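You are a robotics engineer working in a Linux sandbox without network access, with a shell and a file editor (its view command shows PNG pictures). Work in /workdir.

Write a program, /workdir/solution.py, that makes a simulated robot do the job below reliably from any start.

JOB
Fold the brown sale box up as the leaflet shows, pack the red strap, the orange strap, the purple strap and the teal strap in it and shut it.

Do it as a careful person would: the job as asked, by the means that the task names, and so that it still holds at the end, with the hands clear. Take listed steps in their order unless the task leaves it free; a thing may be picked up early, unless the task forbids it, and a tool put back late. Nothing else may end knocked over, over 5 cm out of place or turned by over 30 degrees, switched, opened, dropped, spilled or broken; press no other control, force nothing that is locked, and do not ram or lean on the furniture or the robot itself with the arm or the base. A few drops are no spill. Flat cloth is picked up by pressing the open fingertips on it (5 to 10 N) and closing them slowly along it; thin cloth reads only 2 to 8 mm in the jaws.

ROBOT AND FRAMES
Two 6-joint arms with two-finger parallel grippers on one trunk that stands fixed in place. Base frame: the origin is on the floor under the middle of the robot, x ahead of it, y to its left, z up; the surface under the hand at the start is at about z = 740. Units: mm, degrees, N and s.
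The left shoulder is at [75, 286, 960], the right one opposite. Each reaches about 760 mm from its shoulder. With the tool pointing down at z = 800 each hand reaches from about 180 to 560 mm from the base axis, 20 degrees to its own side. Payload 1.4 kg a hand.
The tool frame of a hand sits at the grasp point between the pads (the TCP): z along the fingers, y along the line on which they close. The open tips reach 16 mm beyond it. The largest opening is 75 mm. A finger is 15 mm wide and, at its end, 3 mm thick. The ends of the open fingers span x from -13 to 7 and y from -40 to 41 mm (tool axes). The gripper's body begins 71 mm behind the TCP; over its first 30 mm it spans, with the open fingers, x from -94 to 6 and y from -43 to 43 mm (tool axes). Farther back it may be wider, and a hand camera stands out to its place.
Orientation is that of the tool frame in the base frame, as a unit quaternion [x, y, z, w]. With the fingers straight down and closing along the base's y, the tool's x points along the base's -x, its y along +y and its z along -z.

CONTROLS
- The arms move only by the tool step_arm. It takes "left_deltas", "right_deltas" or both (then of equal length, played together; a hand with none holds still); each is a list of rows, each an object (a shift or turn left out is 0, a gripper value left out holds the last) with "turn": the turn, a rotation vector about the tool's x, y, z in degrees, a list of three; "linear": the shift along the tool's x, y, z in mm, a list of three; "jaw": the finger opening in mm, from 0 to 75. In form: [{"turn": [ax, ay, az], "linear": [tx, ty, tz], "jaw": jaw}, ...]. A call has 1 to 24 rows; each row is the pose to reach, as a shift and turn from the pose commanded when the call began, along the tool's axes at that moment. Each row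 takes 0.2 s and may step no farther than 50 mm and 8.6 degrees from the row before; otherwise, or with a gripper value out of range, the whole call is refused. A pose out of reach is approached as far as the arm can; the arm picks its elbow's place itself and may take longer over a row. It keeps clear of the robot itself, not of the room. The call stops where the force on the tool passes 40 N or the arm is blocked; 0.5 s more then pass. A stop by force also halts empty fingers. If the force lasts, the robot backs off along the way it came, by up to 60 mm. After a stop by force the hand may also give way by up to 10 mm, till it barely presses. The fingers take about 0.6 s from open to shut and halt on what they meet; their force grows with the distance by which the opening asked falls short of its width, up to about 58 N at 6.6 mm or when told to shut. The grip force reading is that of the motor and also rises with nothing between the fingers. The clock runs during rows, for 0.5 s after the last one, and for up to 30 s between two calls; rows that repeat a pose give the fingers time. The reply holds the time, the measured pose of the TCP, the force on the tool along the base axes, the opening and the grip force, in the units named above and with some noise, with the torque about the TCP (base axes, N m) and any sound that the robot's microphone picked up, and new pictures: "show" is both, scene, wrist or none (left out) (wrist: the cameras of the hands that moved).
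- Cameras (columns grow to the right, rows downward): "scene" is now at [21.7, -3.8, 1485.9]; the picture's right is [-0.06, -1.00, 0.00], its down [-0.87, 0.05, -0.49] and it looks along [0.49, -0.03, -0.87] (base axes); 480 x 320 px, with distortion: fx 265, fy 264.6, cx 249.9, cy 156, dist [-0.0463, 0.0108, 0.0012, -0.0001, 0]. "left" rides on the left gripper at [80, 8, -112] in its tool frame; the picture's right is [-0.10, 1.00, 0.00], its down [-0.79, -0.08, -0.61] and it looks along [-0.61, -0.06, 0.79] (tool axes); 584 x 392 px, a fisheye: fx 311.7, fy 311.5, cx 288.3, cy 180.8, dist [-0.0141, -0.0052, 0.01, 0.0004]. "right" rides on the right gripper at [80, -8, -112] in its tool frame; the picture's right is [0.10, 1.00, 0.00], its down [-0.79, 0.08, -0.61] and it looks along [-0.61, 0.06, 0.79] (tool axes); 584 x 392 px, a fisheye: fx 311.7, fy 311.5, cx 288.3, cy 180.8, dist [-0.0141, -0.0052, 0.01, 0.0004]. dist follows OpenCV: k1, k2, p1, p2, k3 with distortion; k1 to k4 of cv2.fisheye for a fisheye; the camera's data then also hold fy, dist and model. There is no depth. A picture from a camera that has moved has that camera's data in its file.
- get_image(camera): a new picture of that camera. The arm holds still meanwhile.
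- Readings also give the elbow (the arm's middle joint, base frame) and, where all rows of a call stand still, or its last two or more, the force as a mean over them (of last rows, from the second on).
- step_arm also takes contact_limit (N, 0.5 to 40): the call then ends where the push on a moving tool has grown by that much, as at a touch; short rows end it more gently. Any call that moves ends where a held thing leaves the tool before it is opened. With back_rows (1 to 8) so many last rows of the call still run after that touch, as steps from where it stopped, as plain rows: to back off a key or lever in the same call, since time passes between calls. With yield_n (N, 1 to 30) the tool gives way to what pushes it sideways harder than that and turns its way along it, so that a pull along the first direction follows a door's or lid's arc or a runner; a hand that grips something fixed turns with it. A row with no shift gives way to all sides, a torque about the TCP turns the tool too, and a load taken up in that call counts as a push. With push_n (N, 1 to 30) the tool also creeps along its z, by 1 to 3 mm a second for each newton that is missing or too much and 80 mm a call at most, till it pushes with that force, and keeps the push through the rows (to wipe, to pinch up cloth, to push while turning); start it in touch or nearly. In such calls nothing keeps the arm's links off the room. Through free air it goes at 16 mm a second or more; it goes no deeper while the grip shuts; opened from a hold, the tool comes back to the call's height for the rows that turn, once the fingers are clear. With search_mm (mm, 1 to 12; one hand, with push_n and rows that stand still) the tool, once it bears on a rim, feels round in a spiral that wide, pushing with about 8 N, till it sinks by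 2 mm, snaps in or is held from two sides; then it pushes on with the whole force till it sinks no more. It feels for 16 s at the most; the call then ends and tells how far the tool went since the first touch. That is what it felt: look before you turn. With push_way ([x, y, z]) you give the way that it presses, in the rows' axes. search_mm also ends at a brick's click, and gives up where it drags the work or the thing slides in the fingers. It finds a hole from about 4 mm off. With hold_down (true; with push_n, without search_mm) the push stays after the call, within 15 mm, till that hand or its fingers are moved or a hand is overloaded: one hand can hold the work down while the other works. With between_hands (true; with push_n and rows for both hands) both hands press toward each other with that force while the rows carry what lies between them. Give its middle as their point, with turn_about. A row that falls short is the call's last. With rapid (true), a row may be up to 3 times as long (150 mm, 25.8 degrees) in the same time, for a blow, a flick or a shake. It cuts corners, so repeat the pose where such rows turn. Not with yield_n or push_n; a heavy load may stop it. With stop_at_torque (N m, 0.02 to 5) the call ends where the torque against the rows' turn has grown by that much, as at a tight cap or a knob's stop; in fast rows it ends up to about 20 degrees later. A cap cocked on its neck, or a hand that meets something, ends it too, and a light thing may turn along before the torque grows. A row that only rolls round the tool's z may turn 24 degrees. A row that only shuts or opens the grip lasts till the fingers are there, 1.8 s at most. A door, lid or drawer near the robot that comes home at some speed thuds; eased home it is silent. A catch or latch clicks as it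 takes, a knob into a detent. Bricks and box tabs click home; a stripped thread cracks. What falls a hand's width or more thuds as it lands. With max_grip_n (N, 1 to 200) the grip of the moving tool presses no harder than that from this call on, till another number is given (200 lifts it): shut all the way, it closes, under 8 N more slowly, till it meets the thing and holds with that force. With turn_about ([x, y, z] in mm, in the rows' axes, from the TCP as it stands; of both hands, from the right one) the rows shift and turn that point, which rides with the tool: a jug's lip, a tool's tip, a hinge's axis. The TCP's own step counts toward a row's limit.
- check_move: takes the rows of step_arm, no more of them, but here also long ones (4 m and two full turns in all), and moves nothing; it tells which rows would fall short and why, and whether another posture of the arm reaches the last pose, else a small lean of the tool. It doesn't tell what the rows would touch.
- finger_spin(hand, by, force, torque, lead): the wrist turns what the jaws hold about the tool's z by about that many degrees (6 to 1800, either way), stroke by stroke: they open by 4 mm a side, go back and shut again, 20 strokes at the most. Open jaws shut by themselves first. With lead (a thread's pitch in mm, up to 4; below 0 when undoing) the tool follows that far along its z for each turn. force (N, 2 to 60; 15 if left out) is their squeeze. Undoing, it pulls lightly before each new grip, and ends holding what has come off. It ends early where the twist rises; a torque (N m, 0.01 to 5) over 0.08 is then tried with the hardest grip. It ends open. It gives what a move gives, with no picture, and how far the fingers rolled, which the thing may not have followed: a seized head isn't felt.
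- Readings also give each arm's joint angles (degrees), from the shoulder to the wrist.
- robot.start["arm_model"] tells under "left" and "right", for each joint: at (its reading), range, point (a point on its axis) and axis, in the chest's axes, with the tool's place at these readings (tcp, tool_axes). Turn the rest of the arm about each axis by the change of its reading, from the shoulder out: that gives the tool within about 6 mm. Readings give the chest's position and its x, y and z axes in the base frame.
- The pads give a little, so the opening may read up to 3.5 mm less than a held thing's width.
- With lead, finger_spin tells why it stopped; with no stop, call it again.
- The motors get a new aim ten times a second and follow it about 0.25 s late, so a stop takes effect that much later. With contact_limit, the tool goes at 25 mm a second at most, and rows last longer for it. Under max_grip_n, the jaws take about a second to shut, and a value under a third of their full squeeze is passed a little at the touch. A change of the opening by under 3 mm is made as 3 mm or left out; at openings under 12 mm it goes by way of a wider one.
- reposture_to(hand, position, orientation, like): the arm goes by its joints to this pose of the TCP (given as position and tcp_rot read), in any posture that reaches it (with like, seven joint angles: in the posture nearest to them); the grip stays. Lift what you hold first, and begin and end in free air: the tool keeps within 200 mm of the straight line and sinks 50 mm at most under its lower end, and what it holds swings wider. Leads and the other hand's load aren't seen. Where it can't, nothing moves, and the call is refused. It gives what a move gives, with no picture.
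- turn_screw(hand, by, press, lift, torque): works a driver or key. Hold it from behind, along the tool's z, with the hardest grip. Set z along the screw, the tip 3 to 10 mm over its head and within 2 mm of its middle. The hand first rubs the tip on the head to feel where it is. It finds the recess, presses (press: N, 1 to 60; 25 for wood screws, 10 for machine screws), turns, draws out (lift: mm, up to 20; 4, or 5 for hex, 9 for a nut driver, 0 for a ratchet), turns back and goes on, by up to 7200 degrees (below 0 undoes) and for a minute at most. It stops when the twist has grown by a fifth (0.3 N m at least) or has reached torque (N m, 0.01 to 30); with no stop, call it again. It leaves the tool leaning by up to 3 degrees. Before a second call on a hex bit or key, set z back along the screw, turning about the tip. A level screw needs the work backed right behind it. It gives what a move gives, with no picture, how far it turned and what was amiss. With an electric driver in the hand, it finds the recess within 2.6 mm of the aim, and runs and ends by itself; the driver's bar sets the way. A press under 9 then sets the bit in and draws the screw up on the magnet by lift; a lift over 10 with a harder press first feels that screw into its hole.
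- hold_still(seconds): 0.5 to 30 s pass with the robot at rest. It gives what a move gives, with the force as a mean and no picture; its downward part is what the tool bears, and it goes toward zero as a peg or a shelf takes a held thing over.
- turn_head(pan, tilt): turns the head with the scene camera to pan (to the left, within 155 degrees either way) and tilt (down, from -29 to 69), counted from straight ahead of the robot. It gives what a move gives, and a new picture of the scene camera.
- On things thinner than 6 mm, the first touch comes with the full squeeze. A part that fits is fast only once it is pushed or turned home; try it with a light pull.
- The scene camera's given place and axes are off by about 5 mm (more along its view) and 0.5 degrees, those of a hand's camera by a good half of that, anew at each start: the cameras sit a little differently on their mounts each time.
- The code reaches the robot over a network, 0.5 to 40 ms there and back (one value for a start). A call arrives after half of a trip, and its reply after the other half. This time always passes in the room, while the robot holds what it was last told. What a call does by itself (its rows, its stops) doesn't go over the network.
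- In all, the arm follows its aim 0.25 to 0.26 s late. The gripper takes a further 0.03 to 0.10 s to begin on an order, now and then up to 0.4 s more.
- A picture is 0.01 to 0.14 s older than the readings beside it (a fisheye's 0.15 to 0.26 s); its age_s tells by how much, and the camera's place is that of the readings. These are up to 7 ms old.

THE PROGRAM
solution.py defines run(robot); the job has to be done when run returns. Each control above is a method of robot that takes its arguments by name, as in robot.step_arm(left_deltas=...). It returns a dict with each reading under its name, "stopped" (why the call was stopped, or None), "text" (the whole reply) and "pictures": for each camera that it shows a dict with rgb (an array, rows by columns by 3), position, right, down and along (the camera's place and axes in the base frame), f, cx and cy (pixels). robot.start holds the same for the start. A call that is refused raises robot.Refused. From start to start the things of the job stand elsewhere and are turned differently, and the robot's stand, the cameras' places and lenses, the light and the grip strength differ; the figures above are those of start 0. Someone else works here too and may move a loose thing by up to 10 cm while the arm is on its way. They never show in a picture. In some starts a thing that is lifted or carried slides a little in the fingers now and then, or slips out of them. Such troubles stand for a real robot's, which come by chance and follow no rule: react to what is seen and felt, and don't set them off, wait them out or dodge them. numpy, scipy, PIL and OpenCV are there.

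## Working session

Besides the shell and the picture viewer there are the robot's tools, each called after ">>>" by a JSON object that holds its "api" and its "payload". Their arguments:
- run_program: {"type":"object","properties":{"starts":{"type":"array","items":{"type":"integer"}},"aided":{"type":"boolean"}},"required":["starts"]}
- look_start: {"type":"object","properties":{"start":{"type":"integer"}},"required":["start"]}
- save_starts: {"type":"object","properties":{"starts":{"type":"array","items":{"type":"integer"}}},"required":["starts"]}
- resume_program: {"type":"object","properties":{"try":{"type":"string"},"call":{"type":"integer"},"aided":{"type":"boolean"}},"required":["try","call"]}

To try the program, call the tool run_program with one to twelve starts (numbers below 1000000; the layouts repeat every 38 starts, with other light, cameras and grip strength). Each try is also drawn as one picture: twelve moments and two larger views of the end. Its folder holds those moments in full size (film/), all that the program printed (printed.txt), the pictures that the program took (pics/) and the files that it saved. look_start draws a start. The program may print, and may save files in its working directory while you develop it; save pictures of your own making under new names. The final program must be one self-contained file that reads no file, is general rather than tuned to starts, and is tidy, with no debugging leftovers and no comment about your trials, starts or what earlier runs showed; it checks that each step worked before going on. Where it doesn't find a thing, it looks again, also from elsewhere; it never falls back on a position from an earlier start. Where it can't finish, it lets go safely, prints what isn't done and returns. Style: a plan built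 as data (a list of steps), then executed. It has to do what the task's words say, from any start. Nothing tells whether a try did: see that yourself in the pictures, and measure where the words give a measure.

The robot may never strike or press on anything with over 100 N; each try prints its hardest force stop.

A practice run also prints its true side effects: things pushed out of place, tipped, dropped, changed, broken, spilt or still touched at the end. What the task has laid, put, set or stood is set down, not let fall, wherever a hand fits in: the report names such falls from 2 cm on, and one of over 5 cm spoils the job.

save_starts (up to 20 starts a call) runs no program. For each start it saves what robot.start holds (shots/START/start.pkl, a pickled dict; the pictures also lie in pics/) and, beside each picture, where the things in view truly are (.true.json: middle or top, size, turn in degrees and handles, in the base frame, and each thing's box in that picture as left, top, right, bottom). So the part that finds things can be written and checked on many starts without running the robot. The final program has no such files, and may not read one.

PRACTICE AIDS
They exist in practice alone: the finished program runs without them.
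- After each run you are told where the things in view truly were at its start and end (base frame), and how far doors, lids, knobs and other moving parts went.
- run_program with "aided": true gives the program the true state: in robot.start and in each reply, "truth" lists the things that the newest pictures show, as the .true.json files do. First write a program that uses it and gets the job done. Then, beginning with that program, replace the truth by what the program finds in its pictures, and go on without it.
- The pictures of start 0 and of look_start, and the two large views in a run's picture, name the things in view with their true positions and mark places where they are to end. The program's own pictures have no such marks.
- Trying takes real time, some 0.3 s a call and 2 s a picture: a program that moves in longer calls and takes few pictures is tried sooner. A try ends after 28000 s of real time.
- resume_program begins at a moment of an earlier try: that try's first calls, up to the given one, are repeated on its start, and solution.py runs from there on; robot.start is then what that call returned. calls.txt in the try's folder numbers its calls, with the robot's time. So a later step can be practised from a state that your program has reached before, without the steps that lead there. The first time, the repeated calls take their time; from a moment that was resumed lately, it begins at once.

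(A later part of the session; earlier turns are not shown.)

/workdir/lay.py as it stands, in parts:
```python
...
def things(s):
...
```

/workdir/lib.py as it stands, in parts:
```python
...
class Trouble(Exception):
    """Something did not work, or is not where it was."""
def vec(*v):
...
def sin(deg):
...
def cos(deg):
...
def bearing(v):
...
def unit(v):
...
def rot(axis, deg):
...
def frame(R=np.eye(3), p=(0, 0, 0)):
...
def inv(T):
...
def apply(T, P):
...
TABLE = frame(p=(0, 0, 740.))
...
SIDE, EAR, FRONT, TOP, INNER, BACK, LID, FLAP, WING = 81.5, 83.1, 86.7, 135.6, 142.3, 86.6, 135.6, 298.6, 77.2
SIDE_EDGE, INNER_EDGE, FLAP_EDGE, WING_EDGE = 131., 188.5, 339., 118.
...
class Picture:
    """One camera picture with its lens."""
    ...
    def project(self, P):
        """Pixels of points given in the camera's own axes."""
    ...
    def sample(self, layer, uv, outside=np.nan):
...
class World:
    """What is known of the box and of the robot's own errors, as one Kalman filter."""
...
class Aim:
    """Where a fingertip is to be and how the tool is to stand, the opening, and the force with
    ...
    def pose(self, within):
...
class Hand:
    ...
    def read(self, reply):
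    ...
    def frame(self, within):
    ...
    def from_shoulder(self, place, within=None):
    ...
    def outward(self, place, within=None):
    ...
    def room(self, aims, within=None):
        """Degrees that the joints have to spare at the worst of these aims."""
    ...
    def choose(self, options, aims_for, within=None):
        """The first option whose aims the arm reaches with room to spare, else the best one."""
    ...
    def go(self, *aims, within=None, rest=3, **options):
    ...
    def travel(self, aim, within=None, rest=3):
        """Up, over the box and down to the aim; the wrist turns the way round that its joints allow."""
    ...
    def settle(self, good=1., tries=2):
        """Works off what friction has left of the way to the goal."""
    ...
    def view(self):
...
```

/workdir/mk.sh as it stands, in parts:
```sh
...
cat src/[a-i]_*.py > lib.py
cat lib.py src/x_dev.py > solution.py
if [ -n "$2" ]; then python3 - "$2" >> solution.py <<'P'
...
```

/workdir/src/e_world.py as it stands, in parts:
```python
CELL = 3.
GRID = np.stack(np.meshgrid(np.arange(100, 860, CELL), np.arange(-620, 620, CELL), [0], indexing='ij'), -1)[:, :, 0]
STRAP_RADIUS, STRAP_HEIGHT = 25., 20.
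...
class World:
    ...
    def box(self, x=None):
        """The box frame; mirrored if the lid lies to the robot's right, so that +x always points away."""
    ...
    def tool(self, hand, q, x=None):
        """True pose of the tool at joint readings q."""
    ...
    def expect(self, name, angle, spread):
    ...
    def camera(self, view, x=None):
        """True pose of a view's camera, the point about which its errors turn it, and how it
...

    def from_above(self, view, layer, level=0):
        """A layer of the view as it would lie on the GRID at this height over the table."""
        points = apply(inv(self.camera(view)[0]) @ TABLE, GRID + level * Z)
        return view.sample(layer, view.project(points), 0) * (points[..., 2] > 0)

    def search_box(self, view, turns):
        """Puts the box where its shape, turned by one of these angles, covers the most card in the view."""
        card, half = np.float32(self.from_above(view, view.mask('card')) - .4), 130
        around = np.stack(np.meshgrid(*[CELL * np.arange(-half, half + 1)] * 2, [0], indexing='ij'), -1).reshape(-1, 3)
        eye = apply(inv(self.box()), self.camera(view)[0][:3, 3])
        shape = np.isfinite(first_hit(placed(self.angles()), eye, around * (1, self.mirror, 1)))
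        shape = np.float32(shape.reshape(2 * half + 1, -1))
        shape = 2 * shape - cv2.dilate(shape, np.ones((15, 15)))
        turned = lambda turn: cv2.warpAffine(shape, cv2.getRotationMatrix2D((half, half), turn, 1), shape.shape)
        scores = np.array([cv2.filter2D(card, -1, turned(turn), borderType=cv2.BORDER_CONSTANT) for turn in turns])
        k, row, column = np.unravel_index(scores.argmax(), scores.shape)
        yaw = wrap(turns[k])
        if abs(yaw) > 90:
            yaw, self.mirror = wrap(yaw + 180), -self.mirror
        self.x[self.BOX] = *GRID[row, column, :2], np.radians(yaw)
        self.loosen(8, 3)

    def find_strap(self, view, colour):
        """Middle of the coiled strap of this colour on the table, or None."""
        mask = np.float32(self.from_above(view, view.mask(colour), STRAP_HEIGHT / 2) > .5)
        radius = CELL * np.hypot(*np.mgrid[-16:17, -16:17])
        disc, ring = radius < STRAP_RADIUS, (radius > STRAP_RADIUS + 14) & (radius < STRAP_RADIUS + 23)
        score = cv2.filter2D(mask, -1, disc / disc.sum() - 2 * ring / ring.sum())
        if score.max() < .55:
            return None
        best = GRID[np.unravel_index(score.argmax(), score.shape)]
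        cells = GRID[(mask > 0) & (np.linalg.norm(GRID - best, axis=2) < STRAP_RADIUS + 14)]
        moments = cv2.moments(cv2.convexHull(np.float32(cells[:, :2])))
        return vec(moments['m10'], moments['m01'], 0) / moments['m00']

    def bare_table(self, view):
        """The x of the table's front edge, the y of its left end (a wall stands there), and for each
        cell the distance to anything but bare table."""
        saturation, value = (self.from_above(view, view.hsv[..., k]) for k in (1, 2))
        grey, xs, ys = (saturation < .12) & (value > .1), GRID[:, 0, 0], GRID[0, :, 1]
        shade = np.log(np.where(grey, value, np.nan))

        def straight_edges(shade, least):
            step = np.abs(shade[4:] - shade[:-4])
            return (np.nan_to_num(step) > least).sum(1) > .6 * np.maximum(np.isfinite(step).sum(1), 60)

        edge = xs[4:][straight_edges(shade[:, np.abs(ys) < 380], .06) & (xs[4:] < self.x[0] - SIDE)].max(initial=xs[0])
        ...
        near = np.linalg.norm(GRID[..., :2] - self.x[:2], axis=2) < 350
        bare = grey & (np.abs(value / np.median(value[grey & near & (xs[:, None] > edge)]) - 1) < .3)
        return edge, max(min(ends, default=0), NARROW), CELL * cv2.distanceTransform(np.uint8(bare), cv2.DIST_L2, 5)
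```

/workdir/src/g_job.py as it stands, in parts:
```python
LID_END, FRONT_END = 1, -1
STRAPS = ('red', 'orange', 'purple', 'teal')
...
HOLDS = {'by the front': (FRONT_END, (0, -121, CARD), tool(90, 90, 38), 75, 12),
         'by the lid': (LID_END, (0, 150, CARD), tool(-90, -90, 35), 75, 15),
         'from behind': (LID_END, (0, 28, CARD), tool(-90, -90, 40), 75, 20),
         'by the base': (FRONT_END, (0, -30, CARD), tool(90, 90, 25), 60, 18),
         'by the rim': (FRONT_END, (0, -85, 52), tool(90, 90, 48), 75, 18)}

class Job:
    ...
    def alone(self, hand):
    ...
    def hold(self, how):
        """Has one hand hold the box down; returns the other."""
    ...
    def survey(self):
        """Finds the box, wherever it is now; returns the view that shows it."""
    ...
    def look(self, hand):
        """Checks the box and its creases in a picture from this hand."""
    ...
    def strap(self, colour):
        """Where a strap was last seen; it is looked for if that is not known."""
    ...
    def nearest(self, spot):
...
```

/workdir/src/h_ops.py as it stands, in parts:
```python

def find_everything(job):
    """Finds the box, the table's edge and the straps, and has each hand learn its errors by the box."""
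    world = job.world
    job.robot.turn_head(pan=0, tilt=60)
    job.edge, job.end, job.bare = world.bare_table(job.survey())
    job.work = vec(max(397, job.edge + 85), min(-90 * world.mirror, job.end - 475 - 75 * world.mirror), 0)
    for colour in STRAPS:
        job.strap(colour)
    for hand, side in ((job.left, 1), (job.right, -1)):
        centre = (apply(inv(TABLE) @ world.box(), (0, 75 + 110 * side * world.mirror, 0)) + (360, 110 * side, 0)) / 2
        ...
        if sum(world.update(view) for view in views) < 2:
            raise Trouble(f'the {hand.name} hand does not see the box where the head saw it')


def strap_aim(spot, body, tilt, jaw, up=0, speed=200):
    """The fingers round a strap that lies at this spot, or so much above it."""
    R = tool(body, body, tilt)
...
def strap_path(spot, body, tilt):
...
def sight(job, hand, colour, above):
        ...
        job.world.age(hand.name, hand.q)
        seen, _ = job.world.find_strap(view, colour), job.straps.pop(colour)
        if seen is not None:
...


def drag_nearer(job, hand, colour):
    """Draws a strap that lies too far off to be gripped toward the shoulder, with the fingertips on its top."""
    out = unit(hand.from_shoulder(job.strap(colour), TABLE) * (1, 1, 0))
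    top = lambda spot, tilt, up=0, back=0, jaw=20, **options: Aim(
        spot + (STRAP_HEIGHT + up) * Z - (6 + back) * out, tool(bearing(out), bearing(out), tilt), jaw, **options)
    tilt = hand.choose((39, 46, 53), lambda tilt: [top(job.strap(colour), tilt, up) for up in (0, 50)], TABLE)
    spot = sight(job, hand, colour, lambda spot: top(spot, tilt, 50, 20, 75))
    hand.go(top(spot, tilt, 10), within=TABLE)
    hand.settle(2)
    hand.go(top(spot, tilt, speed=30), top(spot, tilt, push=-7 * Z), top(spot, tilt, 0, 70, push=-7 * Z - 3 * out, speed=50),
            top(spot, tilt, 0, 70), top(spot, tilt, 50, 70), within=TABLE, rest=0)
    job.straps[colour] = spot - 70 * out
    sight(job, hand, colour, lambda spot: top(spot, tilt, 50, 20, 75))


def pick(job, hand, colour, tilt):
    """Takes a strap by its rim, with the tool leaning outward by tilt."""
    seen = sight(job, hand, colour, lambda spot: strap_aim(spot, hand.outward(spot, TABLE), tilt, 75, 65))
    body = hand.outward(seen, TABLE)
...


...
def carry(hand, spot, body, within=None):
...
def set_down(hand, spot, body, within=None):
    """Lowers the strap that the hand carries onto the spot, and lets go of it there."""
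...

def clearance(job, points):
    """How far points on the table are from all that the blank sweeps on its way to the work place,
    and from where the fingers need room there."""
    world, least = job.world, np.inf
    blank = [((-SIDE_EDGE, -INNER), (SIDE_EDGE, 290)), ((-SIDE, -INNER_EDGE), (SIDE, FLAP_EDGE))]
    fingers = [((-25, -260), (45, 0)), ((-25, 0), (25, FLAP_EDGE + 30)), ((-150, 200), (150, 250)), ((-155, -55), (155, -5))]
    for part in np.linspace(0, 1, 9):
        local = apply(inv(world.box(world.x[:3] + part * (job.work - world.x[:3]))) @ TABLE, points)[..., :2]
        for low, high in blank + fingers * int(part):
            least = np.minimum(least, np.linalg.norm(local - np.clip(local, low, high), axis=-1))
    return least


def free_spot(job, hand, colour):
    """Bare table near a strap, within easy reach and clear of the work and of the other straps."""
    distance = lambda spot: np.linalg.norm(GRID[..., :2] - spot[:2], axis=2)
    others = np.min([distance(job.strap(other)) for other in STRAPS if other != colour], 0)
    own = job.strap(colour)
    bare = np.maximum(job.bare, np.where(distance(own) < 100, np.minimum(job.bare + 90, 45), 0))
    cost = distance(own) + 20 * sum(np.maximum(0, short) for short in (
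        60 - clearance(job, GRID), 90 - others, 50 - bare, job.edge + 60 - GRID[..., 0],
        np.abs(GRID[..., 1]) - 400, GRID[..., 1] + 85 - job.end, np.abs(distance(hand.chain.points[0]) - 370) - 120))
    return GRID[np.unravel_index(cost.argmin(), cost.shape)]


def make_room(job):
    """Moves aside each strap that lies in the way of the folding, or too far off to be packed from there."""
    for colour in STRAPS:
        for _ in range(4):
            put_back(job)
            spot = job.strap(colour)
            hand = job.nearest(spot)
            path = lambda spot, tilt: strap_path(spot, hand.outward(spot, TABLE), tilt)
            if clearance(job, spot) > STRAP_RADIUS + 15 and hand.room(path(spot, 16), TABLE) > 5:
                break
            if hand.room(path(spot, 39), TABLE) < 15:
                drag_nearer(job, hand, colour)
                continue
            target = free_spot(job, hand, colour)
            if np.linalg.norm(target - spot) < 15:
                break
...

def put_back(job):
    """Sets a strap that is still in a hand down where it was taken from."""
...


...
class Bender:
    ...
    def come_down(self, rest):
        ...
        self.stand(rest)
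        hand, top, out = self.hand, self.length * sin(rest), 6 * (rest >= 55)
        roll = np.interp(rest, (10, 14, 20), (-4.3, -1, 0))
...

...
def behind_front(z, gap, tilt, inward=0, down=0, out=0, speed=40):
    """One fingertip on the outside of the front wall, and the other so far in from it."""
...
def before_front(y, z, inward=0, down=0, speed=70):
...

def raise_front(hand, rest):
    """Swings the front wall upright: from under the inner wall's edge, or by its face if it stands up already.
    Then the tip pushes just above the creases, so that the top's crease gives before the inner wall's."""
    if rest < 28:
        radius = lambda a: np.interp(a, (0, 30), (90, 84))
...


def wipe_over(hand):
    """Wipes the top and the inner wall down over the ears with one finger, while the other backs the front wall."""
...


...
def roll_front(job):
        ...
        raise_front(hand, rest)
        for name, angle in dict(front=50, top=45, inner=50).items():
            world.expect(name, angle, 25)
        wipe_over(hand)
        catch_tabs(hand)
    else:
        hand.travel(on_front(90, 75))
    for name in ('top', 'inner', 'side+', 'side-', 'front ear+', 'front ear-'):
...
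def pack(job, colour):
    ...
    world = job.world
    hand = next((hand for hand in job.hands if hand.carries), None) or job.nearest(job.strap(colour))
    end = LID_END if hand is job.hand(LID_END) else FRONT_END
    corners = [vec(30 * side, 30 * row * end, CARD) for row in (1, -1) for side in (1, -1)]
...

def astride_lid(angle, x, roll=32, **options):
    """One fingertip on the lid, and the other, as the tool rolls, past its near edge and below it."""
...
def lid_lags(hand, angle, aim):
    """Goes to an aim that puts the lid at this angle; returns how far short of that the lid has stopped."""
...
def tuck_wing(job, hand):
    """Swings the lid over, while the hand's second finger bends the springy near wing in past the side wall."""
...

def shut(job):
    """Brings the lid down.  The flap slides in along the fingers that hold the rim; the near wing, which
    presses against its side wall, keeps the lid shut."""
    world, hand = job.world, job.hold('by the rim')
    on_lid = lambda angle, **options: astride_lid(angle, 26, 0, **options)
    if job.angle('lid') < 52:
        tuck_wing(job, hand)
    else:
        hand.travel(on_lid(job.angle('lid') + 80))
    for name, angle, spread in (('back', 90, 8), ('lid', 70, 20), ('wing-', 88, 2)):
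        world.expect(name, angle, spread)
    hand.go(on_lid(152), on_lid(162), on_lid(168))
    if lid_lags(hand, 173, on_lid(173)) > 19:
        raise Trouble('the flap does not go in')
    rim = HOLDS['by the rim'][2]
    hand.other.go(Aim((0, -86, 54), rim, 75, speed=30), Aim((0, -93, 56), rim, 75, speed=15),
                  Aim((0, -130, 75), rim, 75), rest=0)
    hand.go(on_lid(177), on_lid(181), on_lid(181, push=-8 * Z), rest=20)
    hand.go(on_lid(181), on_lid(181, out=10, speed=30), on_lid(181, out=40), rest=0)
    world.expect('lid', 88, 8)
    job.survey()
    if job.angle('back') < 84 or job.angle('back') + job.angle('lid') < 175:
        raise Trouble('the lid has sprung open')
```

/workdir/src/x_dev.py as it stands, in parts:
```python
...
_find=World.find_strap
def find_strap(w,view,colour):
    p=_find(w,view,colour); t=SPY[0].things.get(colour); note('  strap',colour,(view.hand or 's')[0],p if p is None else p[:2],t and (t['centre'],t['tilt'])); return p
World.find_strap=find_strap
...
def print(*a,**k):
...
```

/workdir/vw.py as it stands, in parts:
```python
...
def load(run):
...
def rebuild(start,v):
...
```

View /workdir/tmp.png

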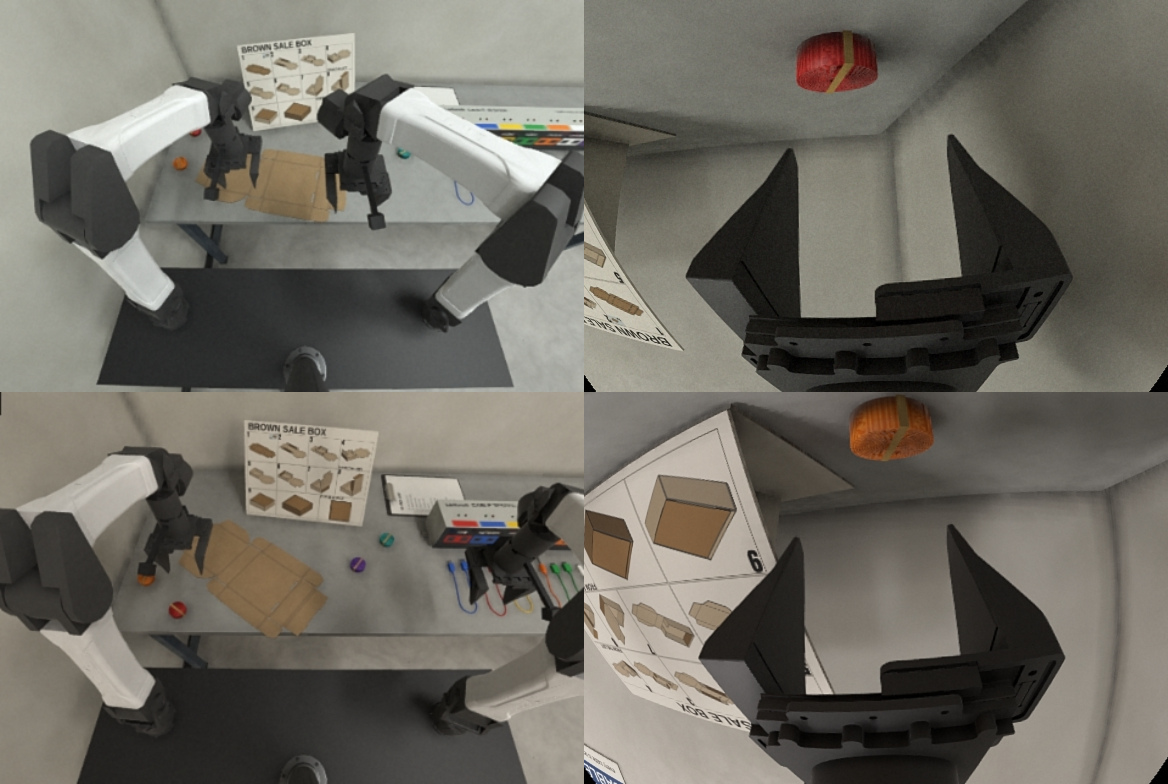

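```bash
cd /workdir && cp -r src src_bak11 && python3 - <<'P'
import re
def sub(f,a,b,n=1):
    s=open(f).read(); assert s.count(a)>=1,(f,a); open(f,'w').write(s.replace(a,b) if n==0 else s.replace(a,b,n))
def between(f,a,b,new):
    s=open(f).read(); i=s.index(a); j=s.index(b,i) if b else len(s); open(f,'w').write(s[:i]+new+s[j:])
W='src/e_world.py'; H='src/h_ops.py'; G='src/g_job.py'
between(W,"    def from_above(","    def search_box(",'''    def from_above(self, view, layer, level=0, grid=GRID):
        """A layer of the view as it would lie on the grid at this height over the table."""
        points = apply(inv(self.camera(view)[0]) @ TABLE, grid + level * Z)
        return view.sample(layer, view.project(points), 0) * (points[..., 2] > 0)

''')
between(W,"    def find_strap(","    def bare_table(",'''    def find_strap(self, view, colour, close=False):
        """Middle of the coiled strap of this colour on the table, or None.  In a close, clear view
        its width tells its distance better than the height of the camera does."""
        def footprint(grid, band):
            layers = [self.from_above(view, mask, level, grid) > .5 for level in (4, STRAP_HEIGHT - 4)]
            return np.minimum(*[cv2.morphologyEx(np.float32(a), cv2.MORPH_CLOSE, np.ones((band, band))) for a in layers])

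        mask, radius = view.mask(colour), CELL * np.hypot(*np.mgrid[-16:17, -16:17])
        disc, ring = radius < STRAP_RADIUS, (radius > STRAP_RADIUS + 14) & (radius < STRAP_RADIUS + 23)
        score = cv2.filter2D(footprint(GRID, 3), -1, disc / disc.sum() - 2 * ring / ring.sum())
        if score.max() < .55:
            return None
        best = GRID[np.unravel_index(score.argmax(), score.shape)]
        eye = self.camera(view)[0][:3, 3] * (1, 1, 0)
        around = np.stack(np.meshgrid(*[np.arange(-46, 47)] * 2, [0]), -1)[:, :, 0]
        sight = frame(rot(Z, bearing(best - eye)), best)
        cells = around[(footprint(apply(sight, around), 7) > 0) & (np.linalg.norm(around, axis=2) < STRAP_RADIUS + 14)]
        scale = np.clip(2 * STRAP_RADIUS / (np.ptp(cells[:, 1]) + 1), .75, 1.25) if close else 1
        return eye + scale * (apply(sight, (cells.min(0) + cells.max(0)) / 2) - eye)

''')
sub(W,'''    def bare_table(self, view):
        """The x of the table's front edge, the y of its left end (a wall stands there), and for each
        cell the distance to anything but bare table."""''','''    def bare_table(self, view, known):
        """The x of the table's front edge, the y of its left end (a wall stands there), and for each
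        cell the distance to anything that is neither bare table nor on the known cells."""''')
sub(W,"bare = grey & (np.abs(value / np.median(value[grey & near & (xs[:, None] > edge)]) - 1) < .3)","bare = known | grey & (np.abs(value / np.median(value[grey & near & (xs[:, None] > edge)]) - 1) < .3)")

sub(H,'''    job.edge, job.end, job.bare = world.bare_table(job.survey())
    job.work = vec(max(397, job.edge + 85), min(-90 * world.mirror, job.end - 475 - 75 * world.mirror), 0)
    for colour in STRAPS:
        job.strap(colour)
''','''    view = job.survey()
    known = np.any([distances(job.strap(colour)) < 55 for colour in STRAPS], 0) | (from_areas(world.box(), BLANK, GRID) < 20)
    job.edge, job.end, job.bare = world.bare_table(view, known)
    job.work = vec(max(397, job.edge + 85), min(-90 * world.mirror, job.end - 475 - 75 * world.mirror), 0)
''')
sub(H,'''

def find_everything(job):''','''

# Rectangles in the box frame: the flat blank, and where the fingers need the table round it.
BLANK = [((-SIDE_EDGE, -INNER), (SIDE_EDGE, 290)), ((-SIDE, -INNER_EDGE), (SIDE, FLAP_EDGE))]
FINGER_ROOM = [((-25, -260), (45, 0)), ((-25, 0), (25, FLAP_EDGE + 30)), ((-150, 200), (150, 250)), ((-155, -55), (155, -5))]
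WALL_ROOM = 110


def distances(spot):
    return np.linalg.norm(GRID[..., :2] - spot[:2], axis=2)


def from_areas(box, areas, points):
    """How far points on the table are from the nearest of these rectangles."""
    local = apply(inv(box) @ TABLE, points)[..., :2]
    return np.min([np.linalg.norm(local - np.clip(local, low, high), axis=-1) for low, high in areas], 0)


def find_everything(job):''')
sub(H,"job.world.find_strap(view, colour), job.straps.pop(colour)","job.world.find_strap(view, colour, close=True), job.straps.pop(colour)")
between(H,"def drag_nearer(","def pick(",'''def drag_nearer(job, hand, colour):
    """Draws a strap that lies too far off to be gripped toward the shoulder, with the fingertips on its top."""
    out = unit(hand.from_shoulder(job.strap(colour), TABLE) * (1, 1, 0))
    top = lambda spot, tilt, up=0, back=0, **options: Aim(
        spot + (STRAP_HEIGHT + up) * Z - (8 + back) * out, tool(bearing(out), bearing(out), tilt), 20, **options)
    watch = lambda spot: top(spot, 39, 50, max(35, hand.from_shoulder(spot, TABLE) @ out - 655))
    spot = sight(job, hand, colour, watch)
    tilt = hand.choose((39, 46, 53), lambda tilt: [top(spot, tilt, up) for up in (0, 30)], TABLE)
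    hand.go(top(spot, tilt, 30), top(spot, tilt, 10), within=TABLE)
    hand.settle(2)
    hand.go(top(spot, tilt, speed=30), top(spot, tilt, push=-7 * Z),
            top(spot, tilt, 0, 70, push=-7 * Z - 3 * out, speed=50), top(spot, tilt, 0, 70), top(spot, tilt, 50, 70),
            within=TABLE, rest=0)
    job.straps[colour] = spot - 70 * out
    sight(job, hand, colour, watch)


''')
between(H,"def clearance(","def put_back(",'''def clearance(job, points):
    """How far points on the table are from all that the blank sweeps on its way to the work place,
    and from where the fingers need room there."""
    world = job.world
    swept = [from_areas(world.box(x), BLANK, points) for x in np.linspace(world.x[:3], job.work, 8)]
    return np.min(swept + [from_areas(world.box(job.work), FINGER_ROOM, points)], 0)


def free_spot(job, hand, colour):
    """Bare table near a strap, within easy reach, clear of the work and the other straps, with room
    for the gripper's body beyond it."""
    others = np.min([distances(job.strap(other)) for other in STRAPS if other != colour], 0)
    beyond = np.roll(job.bare, -int(70 / CELL), 0)
    cost = distances(job.strap(colour)) + 20 * sum(np.maximum(0, short) for short in (
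        60 - clearance(job, GRID), 90 - others, 50 - job.bare, 55 - beyond, job.edge + 60 - GRID[..., 0],
        np.abs(GRID[..., 1]) - 420, GRID[..., 1] + WALL_ROOM + 10 - job.end,
        np.abs(distances(hand.chain.points[0]) - 370) - 120))
    return GRID[np.unravel_index(cost.argmin(), cost.shape)]


def make_handy(job, colour, clear=-1):
    """Moves a strap aside if it lies far off, by the wall, or not so clear of the work."""
    for _ in range(4):
        put_back(job)
        spot = job.strap(colour)
        hand, cramped = job.nearest(spot), spot[1] > job.end - WALL_ROOM
        path = lambda spot, tilt: strap_path(spot, hand.outward(spot, TABLE), tilt)
        if not cramped and clearance(job, spot) > clear and hand.room(path(spot, 16), TABLE) > 5:
            return
        if hand.room(path(spot, 39), TABLE) < 15 and np.linalg.norm(hand.from_shoulder(spot, TABLE)[:2]) > 550:
            drag_nearer(job, hand, colour)
            continue
        target = free_spot(job, hand, colour)
        if np.linalg.norm(target - spot) < 15:
            return
        tilts = (0, 8, 16, 24, 32, 39)[::-1 if cramped else 1]
        pick(job, hand, colour, hand.choose(tilts, lambda tilt: path(spot, tilt) + path(target, tilt), TABLE))
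        carry(hand, target, hand.outward(target, TABLE), TABLE)
        set_down(hand, target, hand.outward(target, TABLE), TABLE)
        seen = job.world.find_strap(hand.view(), colour, close=True)
        if seen is None:
            raise Trouble(f'the {colour} strap is not where it was put')
        job.straps[colour] = seen


def make_room(job):
    for colour in STRAPS:
        make_handy(job, colour, STRAP_RADIUS + 15)


''')
sub(H,"6 * (rest >= 55)","6 * (rest > 25)")
between(H,"def raise_front(","def wipe_over(",'''def break_top(hand):
    """Swings the front wall upright from under the inner wall's edge.  Then the tip pushes just above
    the creases, so that the top's crease gives before the inner wall's."""
    radius = lambda a: np.interp(a, (0, 30), (90, 84))
    hand.go(before_front(-208, 8))
    hand.settle()
    hand.go(before_front(-200, 3), before_front(-180, 3), *[
        before_front(-FRONT - radius(a) * cos(a), 1.4 + radius(max(a, 30)) * sin(a))
        for a in (8, 15, 25, 40, 55, 70, 85, 97)], rest=1)
    for inside, z, inward, down in ((-6, 61, 0, 0), (2, 61, 3, 2), (8, 58, 6, 6), (14, 53, 7, 8)):
        hand.go(before_front(inside - FRONT, z, inward, down, 40), rest=1)
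    hand.go(before_front(-FRONT, 66), before_front(-FRONT - 35, 66), before_front(-FRONT - 75, 55), rest=0)


def raise_front(hand):
    """Swings the front wall upright by its face, with the other finger high enough to pass over the inner wall."""
    hand.go(behind_front(12, 53, 45, out=70, speed=100), *[
        behind_front(38 * sin(a), min(53, 98 - .7 * a), 45, a / 25, out=38 * cos(a), speed=70)
        for a in (20, 35, 50, 65, 80, 90)], rest=1)


''')
sub(H,'''        raise_front(hand, rest)
        for name, angle in dict(front=50, top=45, inner=50).items():
            world.expect(name, angle, 25)
''','''        for name, angle in dict(front=50, top=45, inner=50).items():
            world.expect(name, angle, 25)
        if rest < 28:
            break_top(hand)
        raise_front(hand)
''')
sub(H,'''    hand = next((hand for hand in job.hands if hand.carries), None) or job.nearest(job.strap(colour))
''','''    if not any(hand.carries for hand in job.hands):
        make_handy(job, colour)
    hand = next((hand for hand in job.hands if hand.carries), None) or job.nearest(job.strap(colour))
''')
between(H,"def shut(job):",None,'''def shut(job):
    """Brings the lid down.  The flap slides in along the fingers at the rim; the near wing, which
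    presses against its side wall, keeps the lid shut."""
    world, hand, guide, lid = job.world, job.hand(LID_END), job.hand(FRONT_END), job.angle('lid')
    on_lid = lambda angle, **options: astride_lid(angle, 26, 0, **options)
    at_rim = lambda y, z, **options: Aim((0, y, z), HOLDS['by the rim'][2], 0, **options)
    if lid < 52:
        tuck_wing(job, job.hold('by the rim'))
    else:
        job.alone(guide).travel(at_rim(-140, 75))
        hand.travel(on_lid(lid + 75))
        job.look(guide)
    for name, angle, spread in (('back', 90, 8), ('lid', 70, 20), ('wing-', 88, 2)):
        world.expect(name, angle, spread)
    for _ in range(3):
        if guide.post != 'by the rim':
            hand.go(on_lid(max(lid + 90, 158)), on_lid(max(lid + 90, 163), push=-2 * Z), rest=1)
            guide.go(at_rim(-100, 60, speed=70), at_rim(-70, 56, push=2 * Y, speed=30), rest=2)
        hand.go(on_lid(max(lid + 90, 162)), on_lid(171, speed=50))
        guide.go(at_rim(-75, 55, speed=30), at_rim(-100, 60, speed=30), rest=1)
        if lid_lags(hand, 177, on_lid(177)) < 14:
            break
    else:
        raise Trouble('the flap does not go in')
    guide.go(at_rim(-140, 75), rest=0)
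    hand.go(on_lid(181), on_lid(181, push=-8 * Z), rest=20)
    hand.go(on_lid(181), on_lid(181, out=10, speed=30), on_lid(181, out=40), rest=0)
    world.expect('lid', 88, 8)
    job.survey()
    if job.angle('back') < 84 or job.angle('back') + job.angle('lid') < 175:
        raise Trouble('the lid has sprung open')
''')
sub(G,"(FRONT_END, (0, -85, 52), tool(90, 90, 48), 75, 18)","(FRONT_END, (0, -74, 51), tool(0, 90, 45), 0, 18)")
sub('src/x_dev.py',"def find_strap(w,view,colour):\n    p=_find(w,view,colour);","def find_strap(w,view,colour,close=False):\n    p=_find(w,view,colour,close); q=_find(w,view,colour) if close and p is not None else None;")
sub('src/x_dev.py',"t and (t['centre'],t['tilt']))","'' if q is None else 'plane%s'%(q-p)[:2],t and (t['centre'],t['tilt']))")
P
./mk.sh 21; cat vw.py | head -30; ls *.py
```

```text
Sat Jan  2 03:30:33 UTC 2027
"""vw.py RUN VIEW [scale]: overlay of the estimated outline (after update) on a logged view"""
import sys,pickle,importlib.util,cv2,numpy as np
import os; os.system('cat /workdir/src/[a-i]_*.py > /workdir/lib.py')
from lib import *
def load(run):
    m,a,p,V=pickle.load(open(run+'/views.pkl','rb')); return dict(arm_model=m,**{'chest axes':a,'chest position':p}),V
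def rebuild(start,v):
    w=World(start); w.__dict__.update({k:(x.copy() if hasattr(x,'copy') else x) for k,x in v['pre'].items() if k!='fit'})
    data=dict(v['view']['data']); data['rgb']=cv2.imdecode(v['png'],1)[...,::-1]
    P=Picture(data); P.__dict__.update({k:x for k,x in v['view'].items() if k!='data'})
    P.own=np.unpackbits(v['own'])[:P.own.size].reshape(P.own.shape)
    return w,P
def draw(w,P,x,s=2):
    im=cv2.resize(np.uint8(P.rgb[...,::-1]),None,fx=s,fy=s,interpolation=cv2.INTER_CUBIC)
    m,_,px,n,bare=w.outline(P,x,NAMES)
    for p,b in zip(px,bare): cv2.circle(im,tuple(int(c) for c in (p+.5)*s),1,(0,255,0) if b else (255,0,255),-1)
    return im
if __name__=='__main__':
    start,V=load(sys.argv[1]); ims=[]
    for k in sys.argv[2].split(','):
        v=V[int(k)]; w,P=rebuild(start,v); x=v['x'].copy()
        if len(sys.argv)>3:
            for n,a in v['ang'].items(): x[w.CREASE[n]]=np.radians(a)
        ims.append(draw(w,P,x,2 if ',' not in sys.argv[2] else 1.2))
    H=max(i.shape[0] for i in ims); ims=[np.pad(i,((0,H-i.shape[0]),(0,0),(0,0))) for i in ims]
    cv2.imwrite('v/o.png',np.hstack(ims))
cam.py
cut.py
dbg.py
e.py
ev.py
ex.py
fr.py
geo.py
kin.py
lay.py
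lib.py
lib0.py
lib1.py
mont.py
off.py
ov.py
reach.py
rect.py
show.py
solution.py
stiff.py
t1.py
t2.py
t3.py
t4.py
t5.py
t6.py
t7.py
t8.py
t9.py
tk.py
vw.py
```

```bash
cd /workdir && cat > t10.py <<'P'
from vw import *
from lay import things
import glob,json
np.set_printoptions(precision=0,suppress=True,linewidth=200)
for s in range(38):
    st=pickle.load(open(f'shots/{s}/start.pkl','rb'))
    w=World(st); v=Picture(st['pictures']['scene']); T=things(s)
    vis={x['name'] for x in json.load(open(f'shots/{s}/pics/000_scene.true.json'))['things']}
    o=[]
    for c in STRAPS:
        p=w.find_strap(v,c); t=T[c+' strap']['centre']
        o.append(('none' if c+' strap' in vis else '-') if p is None else str(p[:2]-t[:2]))
    print(s,*o)
P
python3 t10.py
python3 - <<'P'
import sys; sys.path.insert(0,'/workdir')
from vw import *
import json
np.set_printoptions(precision=0,suppress=True,linewidth=200)
for run,c,ns in (('112_start24','red',['032','038']),('112_start20','orange',['032','037','039','042'])):
    start,V=load('runs/'+run); w=World(start)
    for n in ns:
        d=json.load(open(f'runs/{run}/pics/{n}_left.json')); 
        if n==ns[0]: print(d.keys())
        d['rgb']=cv2.imread(f'runs/{run}/pics/{n}_left.png')[...,::-1]
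        v=Picture(d); print(run,n,w.find_strap(v,c),w.find_strap(v,c,True),v.pose[:3,3])
P
```

```text
0 [2. 2.] none none none
1 none [1. 5.] none none
2 [ 4. 14.] [ 4. 13.] none none
3 [-6. 12.] [-6. 11.] none none
4 [ 8. -2.] [ 8. -2.] [ 9. -8.] none
5 [7. 5.] none [10. -4.] [10. -3.]
6 [-10.  -9.] [-12. -11.] [-10. -13.] none
7 [-6. -5.] none none none
8 [5. 3.] [5. 4.] [2. 2.] none
9 [2. 8.] [3. 9.] [5. 7.] [5. 7.]
10 [-0.  5.] none none none
11 [-10.  -5.] none none none
12 none none none [-9. -5.]
13 [10. 12.] [10. 15.] [4. 9.] none
14 none [-5.  4.] [ 6. -1.] none
15 [ -6. -12.] [ -5. -11.] none none
16 [ 2. -4.] [-0. -5.] none none
17 [ 223. -935.] [14. 12.] [13.  9.] [13. 13.]
18 none none [4. 2.] [2. 0.]
19 [ 5. -1.] [ 4. -3.] none none
20 [14. -6.] none [ 11. -14.] none
21 [0. 7.] none [-3.  2.] none
22 [-2. -1.] none [5. 2.] [6. 2.]
23 [5. 5.] none [1. 4.] [-2.  4.]
24 none [ 5. -4.] none none
25 [ 5. -7.] [ 4. -9.] [ 1. -8.] [ 0. -5.]
26 [ 2. -4.] none none none
27 [-3. -5.] none none [6. 0.]
28 [-4. -5.] none [ 5. -4.] [ 4. -5.]
29 [-6. -3.] [-3. -4.] [-1.  4.] none
30 none [ 10. -18.] none none
31 [ 1. -3.] none [-2. -0.] none
32 [ 7. -3.] [ 6. -5.] [ 4. -5.] none
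33 none [-2. -0.] [-2.  1.] none
34 [  8. -10.] [ 7. -8.] [13. -9.] none
35 [-10.  -5.] [-10.  -4.] [-14.  -3.] none
36 [8. 6.] none [7. 4.] [8. 3.]
37 [-5.  9.] [-2.  7.] [-2.  1.] none
dict_keys(['position', 'right', 'down', 'along', 'f', 'cx', 'cy', 'fy', 'dist', 'model', 'age_s'])
112_start24 032 [685. 437.   0.] [718. 441.   0.] [552. 421. 821.]
112_start24 038 [688. 434.   0.] [720. 441.   0.] [560. 407. 823.]
dict_keys(['position', 'right', 'down', 'along', 'f', 'cx', 'cy', 'fy', 'dist', 'model', 'age_s'])
112_start20 032 [761. 238.   0.] [771. 238.   0.] [598. 247. 829.]
112_start20 037 [760. 245.   0.] [780. 243.   0.] [533. 269. 824.]
112_start20 039 [763. 242.   0.] [772. 241.   0.] [617. 265. 821.]
112_start20 042 [766. 239.   0.] [773. 238.   0.] [597. 261. 822.]
```

```bash
cd /workdir && cat src_bak11/[a-i]_*.py > lib_old.py && cat > t10.py <<'P'
from vw import *
import lib_old
from lay import things
import glob,json
np.set_printoptions(precision=0,suppress=True,linewidth=200)
n=0
for s in range(38):
    st=pickle.load(open(f'shots/{s}/start.pkl','rb'))
    w=World(st); wo=lib_old.World(st); T=things(s)
    for cam in ('scene','left','right'):
      v=Picture(st['pictures'][cam])
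      for c in STRAPS:
        p=w.find_strap(v,c); q=wo.find_strap(v,c); t=T[c+' strap']['centre']; n+=p is not None
        f=lambda p:None if p is None else p[:2]-t[:2]
        if (p is None)!=(q is None) or p is not None and (np.abs(p-q).max()>4 or np.abs(f(p)).max()>40): print(s,cam,c,'new',f(p),'old',f(q))
print(n)
P
python3 t10.py
```

```text
0 left purple new [  5. -50.] old [  5. -52.]
0 left teal new [ 10. -49.] old [  7. -43.]
1 scene red new None old [-8.  0.]
1 scene purple new None old [5. 5.]
1 left teal new [-21.  44.] old [-20.  43.]
3 scene teal new None old [-1. 13.]
3 left purple new [ 34. -84.] old [ 32. -76.]
3 left teal new [  59. -121.] old None
4 left teal new None old [ 35. -15.]
5 scene orange new None old [ 4. 11.]
5 left teal new None old [-23.  -5.]
6 scene teal new None old [ -8. -15.]
7 left teal new None old [-17.  52.]
8 scene teal new None old [5. 1.]
9 left orange new [46. 26.] old [47. 26.]
9 left purple new None old [-27.  53.]
9 left teal new [-46.  36.] old [-46.  37.]
9 right red new None old [ 30. -27.]
9 right teal new None old [ -4. -23.]
10 scene teal new None old [ 2. -4.]
10 left purple new None old [-19. -18.]
10 right red new None old [21. 17.]
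10 right orange new [45. 52.] old [51. 60.]
11 left purple new None old [-24.  -7.]
12 right red new [  9. -44.] old [ 11. -43.]
12 right teal new [ 16. -43.] old [ 17. -43.]
13 scene teal new None old [5. 8.]
13 left teal new [ 14. -42.] old [ 15. -43.]
13 right red new None old [-34. -52.]
14 scene teal new None old [4. 1.]
14 left purple new None old [-16.  15.]
14 right red new [50. 46.] old [47. 39.]
14 right orange new [40. 48.] old [40. 49.]
15 scene purple new None old [-6. -7.]
15 left teal new None old [-16.   7.]
15 right red new [71. 88.] old [63. 76.]
15 right orange new None old [50. 80.]
16 scene teal new None old [2. 1.]
16 left teal new None old [-7.  1.]
17 scene red new [ 223. -935.] old [ 228. -951.]
18 left purple new [ 94. -44.] old None
18 left teal new [ 56. -42.] old [ 57. -45.]
18 right orange new [38. 42.] old [41. 47.]
19 scene purple new None old [ 8. -1.]
19 scene teal new None old [ 9. -2.]
19 left purple new [ 28. -47.] old [ 29. -49.]
19 left teal new [ 39. -63.] old [ 36. -55.]
19 right red new None old [28. 41.]
20 scene teal new None old [ 16. -12.]
20 right orange new [ 9. 18.] old [13. 23.]
21 scene teal new None old [-2.  7.]
21 left purple new None old [-48.  14.]
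22 left purple new [-79.  50.] old [-79.  49.]
22 left teal new [-52.  39.] old [-52.  38.]
23 scene orange new None old [-4.  6.]
23 left purple new [ 37. -67.] old None
23 left teal new [  64. -104.] old None
24 left red new [-122. -898.] old None
24 left purple new [-31.  60.] old [-30.  58.]
24 left teal new None old [-65. 108.]
24 right red new [63. 70.] old [72. 79.]
24 right orange new [36. 75.] old [39. 80.]
24 right purple new None old [ 8. 17.]
25 left purple new None old [ 25. -44.]
26 left teal new [  6. -16.] old [  7. -21.]
27 left purple new [ 34. -97.] old None
28 left teal new None old [-39.  16.]
29 scene teal new None old [-1.  4.]
29 left teal new None old [  8. -10.]
30 scene red new None old [ 12. -16.]
30 left teal new None old [ 11. -18.]
30 right red new None old [ 12. -10.]
31 left purple new [ 33. -56.] old [ 34. -57.]
32 scene teal new None old [ 3. -5.]
32 left teal new None old [-12.   6.]
33 scene red new None old [-0.  8.]
33 left purple new None old [-51.  19.]
33 left teal new [-64.   4.] old [-63.   2.]
33 right red new [36. 28.] old [41. 34.]
34 left teal new [ 33. -64.] old [ 28. -54.]
35 left teal new [  21. -117.] old [ 18. -96.]
36 left purple new [-42.  29.] old [-41.  30.]
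36 left teal new [-50.  31.] old [-49.  30.]
37 scene teal new None old [-4. -3.]
37 left teal new None old [-8. 30.]
290
```

```bash
cd /workdir && python3 - <<'P'
def sub(f,a,b,n=1):
    s=open(f).read(); assert s.count(a)>=1,(f,a); open(f,'w').write(s.replace(a,b) if n==0 else s.replace(a,b,n))
W='src/e_world.py'
sub(W,'''            layers = [self.from_above(view, mask, level, grid) > .5 for level in (4, STRAP_HEIGHT - 4)]
            return np.minimum(*[cv2.morphologyEx(np.float32(a), cv2.MORPH_CLOSE, np.ones((band, band))) for a in layers])
''','''            levels = STRAP_HEIGHT * (vec(.2, .8) if close else vec(.5))
            layers = [np.float32(self.from_above(view, mask, level, grid) > .5) for level in levels]
            return np.min([cv2.morphologyEx(layer, cv2.MORPH_CLOSE, np.ones((band, band))) for layer in layers], 0)
''')
P
python3 t10.py | grep -E 'scene|None'; python3 - <<'P'
from lay import *
A=np.array([things(s)[c+' strap']['centre'][:2] for s in range(38) for c in STRAPS]); print(A.min(0),A.max(0)); print(np.sort(A[:,1])[:8],np.sort(A[:,1])[-8:]); print(things(17)['red strap']['centre'],things(24)['red strap']['centre'])
P
```

```text
17 scene red new [ 221. -929.] old [ 228. -951.]
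24 left red new [-125. -892.] old None
26 scene teal new [-2. -9.] old None
[ 247. -517.] [757. 519.]
[-517. -508. -492. -476. -474. -474. -472. -467.] [446. 446. 447. 448. 458. 471. 497. 519.]
[417.0, 419.0, 750.0] [723.0, 442.0, 750.0]
```

```bash
cd /workdir && python3 - <<'P'
from vw import *
ims=[]
for s,cam in ((17,'scene'),(24,'left')):
    st=pickle.load(open(f'shots/{s}/start.pkl','rb')); w=World(st); v=Picture(st['pictures'][cam]); p=w.find_strap(v,'red')
    px=v.project(apply(inv(w.camera(v)[0])@TABLE,p+10*Z)); im=np.uint8(v.rgb[...,::-1]).copy(); im[v.mask('red')>0]=(0,255,0) if 0 else im[v.mask('red')>0]
    cv2.circle(im,tuple(map(int,px)),16,(255,0,255),1); ims.append(cv2.resize(im,(730,490)))
cv2.imwrite('tmp.png',np.hstack(ims))
P
```

```text
(no output)
```

View /workdir/tmp.png

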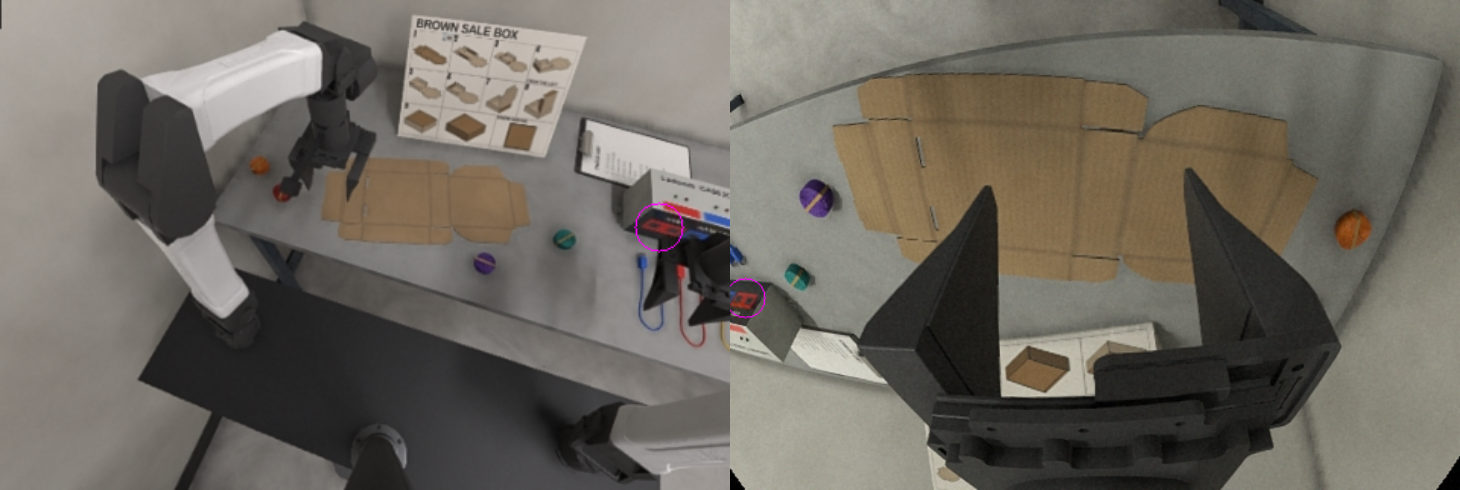

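```bash
cd /workdir && python3 - <<'P'
def sub(f,a,b,n=1):
    s=open(f).read(); assert s.count(a)>=1,(f,a); open(f,'w').write(s.replace(a,b) if n==0 else s.replace(a,b,n))
W='src/e_world.py'
sub(W,'''        if score.max() < .55:
            return None
        best''','''        black = np.float32((view.hsv[..., 2] < .35) & (view.own == 0) & (mask == 0))
        score -= cv2.filter2D(self.from_above(view, black), -1, (radius < 48) / (radius < 48).sum())
        if score.max() < .55:
            return None
        best''')
P
python3 t10.py | grep -E 'scene|None'; python3 - <<'P'
import sys; sys.path.insert(0,'/workdir')
from vw import *
import glob,json
from lay import things
np.set_printoptions(precision=0,suppress=True,linewidth=200)
for run in sorted(glob.glob('runs/11[012]*')):
    try: start,V=load(run)
    except Exception: continue
    if not V or V[0]['view']['hand']: continue
    w,P=rebuild(start,V[0]); T=things(int(run.split('start')[1])%38)
    print(run,[None if (p:=w.find_strap(P,c)) is None else p[:2]-T[c+' strap']['centre'][:2] for c in STRAPS])
P
```

```text
5 scene orange new None old [ 4. 11.]
10 scene teal new None old [ 2. -4.]
17 scene red new None old [ 228. -951.]
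22 scene teal new None old [5. 2.]
23 scene orange new None old [-4.  6.]
23 right teal new None old [-7. -8.]
24 right orange new None old [39. 80.]
24 right purple new None old [ 8. 17.]
25 left purple new None old [ 25. -44.]
26 scene teal new [-2. -9.] old None
33 scene red new None old [-0.  8.]
37 scene teal new None old [-4. -3.]
runs/112_start10 [array([-2.,  3.]), array([-1.,  4.]), None, array([-3.,  2.])]
runs/112_start17 [array([14.,  6.]), None, array([16.,  5.]), array([19.,  7.])]
runs/112_start20 [array([12., -6.]), array([18., -8.]), array([ 11., -14.]), array([ 16., -14.])]
runs/112_start23 [array([5., 4.]), None, array([-0.,  2.]), array([-1.,  3.])]
runs/112_start24 [array([ 4., -7.]), array([ 7., -7.]), array([ 5., -1.]), array([2., 1.])]
runs/112_start35 [array([-10.,  -5.]), array([-10.,  -5.]), None, None]
```

```bash
cd /workdir && python3 - <<'P'
from vw import *
import lib_old
ims=[]
for s in (10,17,23,35):
    start,V=load(f'runs/112_start{s}'); w,P=rebuild(start,V[0]); ims.append(cv2.resize(np.uint8(P.rgb[...,::-1]),(720,480)))
    wo=lib_old.World(start); print(s,[wo.find_strap(P,c) is not None for c in STRAPS])
cv2.imwrite('tmp.png',np.vstack([np.hstack(ims[:2]),np.hstack(ims[2:])]))
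P
```

```text
10 [True, True, False, True]
17 [True, False, True, True]
23 [True, False, True, True]
35 [True, True, False, False]
```

View /workdir/tmp.png

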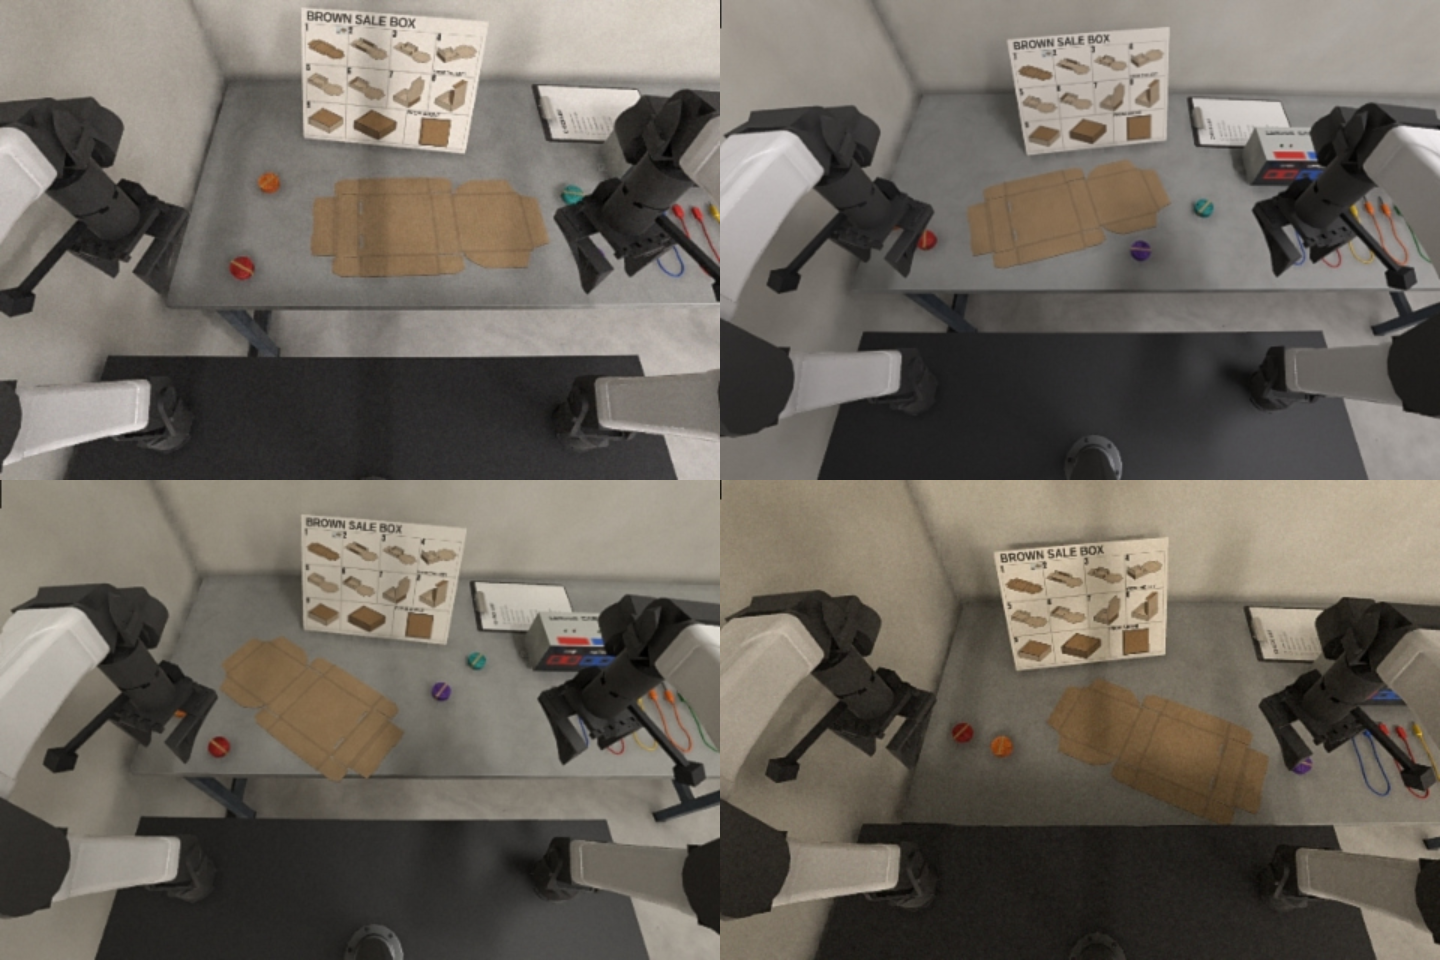

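```bash
cd /workdir && python3 - <<'P'
def sub(f,a,b,n=1):
    s=open(f).read(); assert s.count(a)>=1,(f,a); open(f,'w').write(s.replace(a,b) if n==0 else s.replace(a,b,n))
H='src/h_ops.py'
blk='''    known = np.any([distances(job.strap(colour)) < 55 for colour in STRAPS], 0) | (from_areas(world.box(), BLANK, GRID) < 20)
    job.edge, job.end, job.bare = world.bare_table(view, known)
    job.work = vec(max(397, job.edge + 85), min(-90 * world.mirror, job.end - 475 - 75 * world.mirror), 0)
'''
sub(H,'    view = job.survey()\n'+blk,'    overview = job.survey()\n')
sub(H,'''does not see the box where the head saw it')
''','''does not see the box where the head saw it')
    straps = np.min([distances(job.strap(colour)) for colour in STRAPS], 0)
    job.edge, job.end, job.bare = world.bare_table(overview, (straps < 55) | (from_areas(world.box(), BLANK, GRID) < 20))
    job.work = vec(max(397, job.edge + 85), min(-90 * world.mirror, job.end - 475 - 75 * world.mirror), 0)
''')
sub(H,"        if guide.post != 'by the rim':","        if guide.post != 'by the rim' and lid < 80:")
sub(H,'''        hand.go(on_lid(max(lid + 90, 162)), on_lid(171, speed=50))
        guide.go(at_rim(-75, 55, speed=30), at_rim(-100, 60, speed=30), rest=1)
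''','''        hand.go(on_lid(max(lid + 90, 162)), on_lid(171, speed=50))
        if lid < 80:
            guide.go(at_rim(-75, 55, speed=30), at_rim(-100, 60, speed=30), rest=1)
''')
P
./mk.sh 21
```

```text
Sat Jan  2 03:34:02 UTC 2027
```

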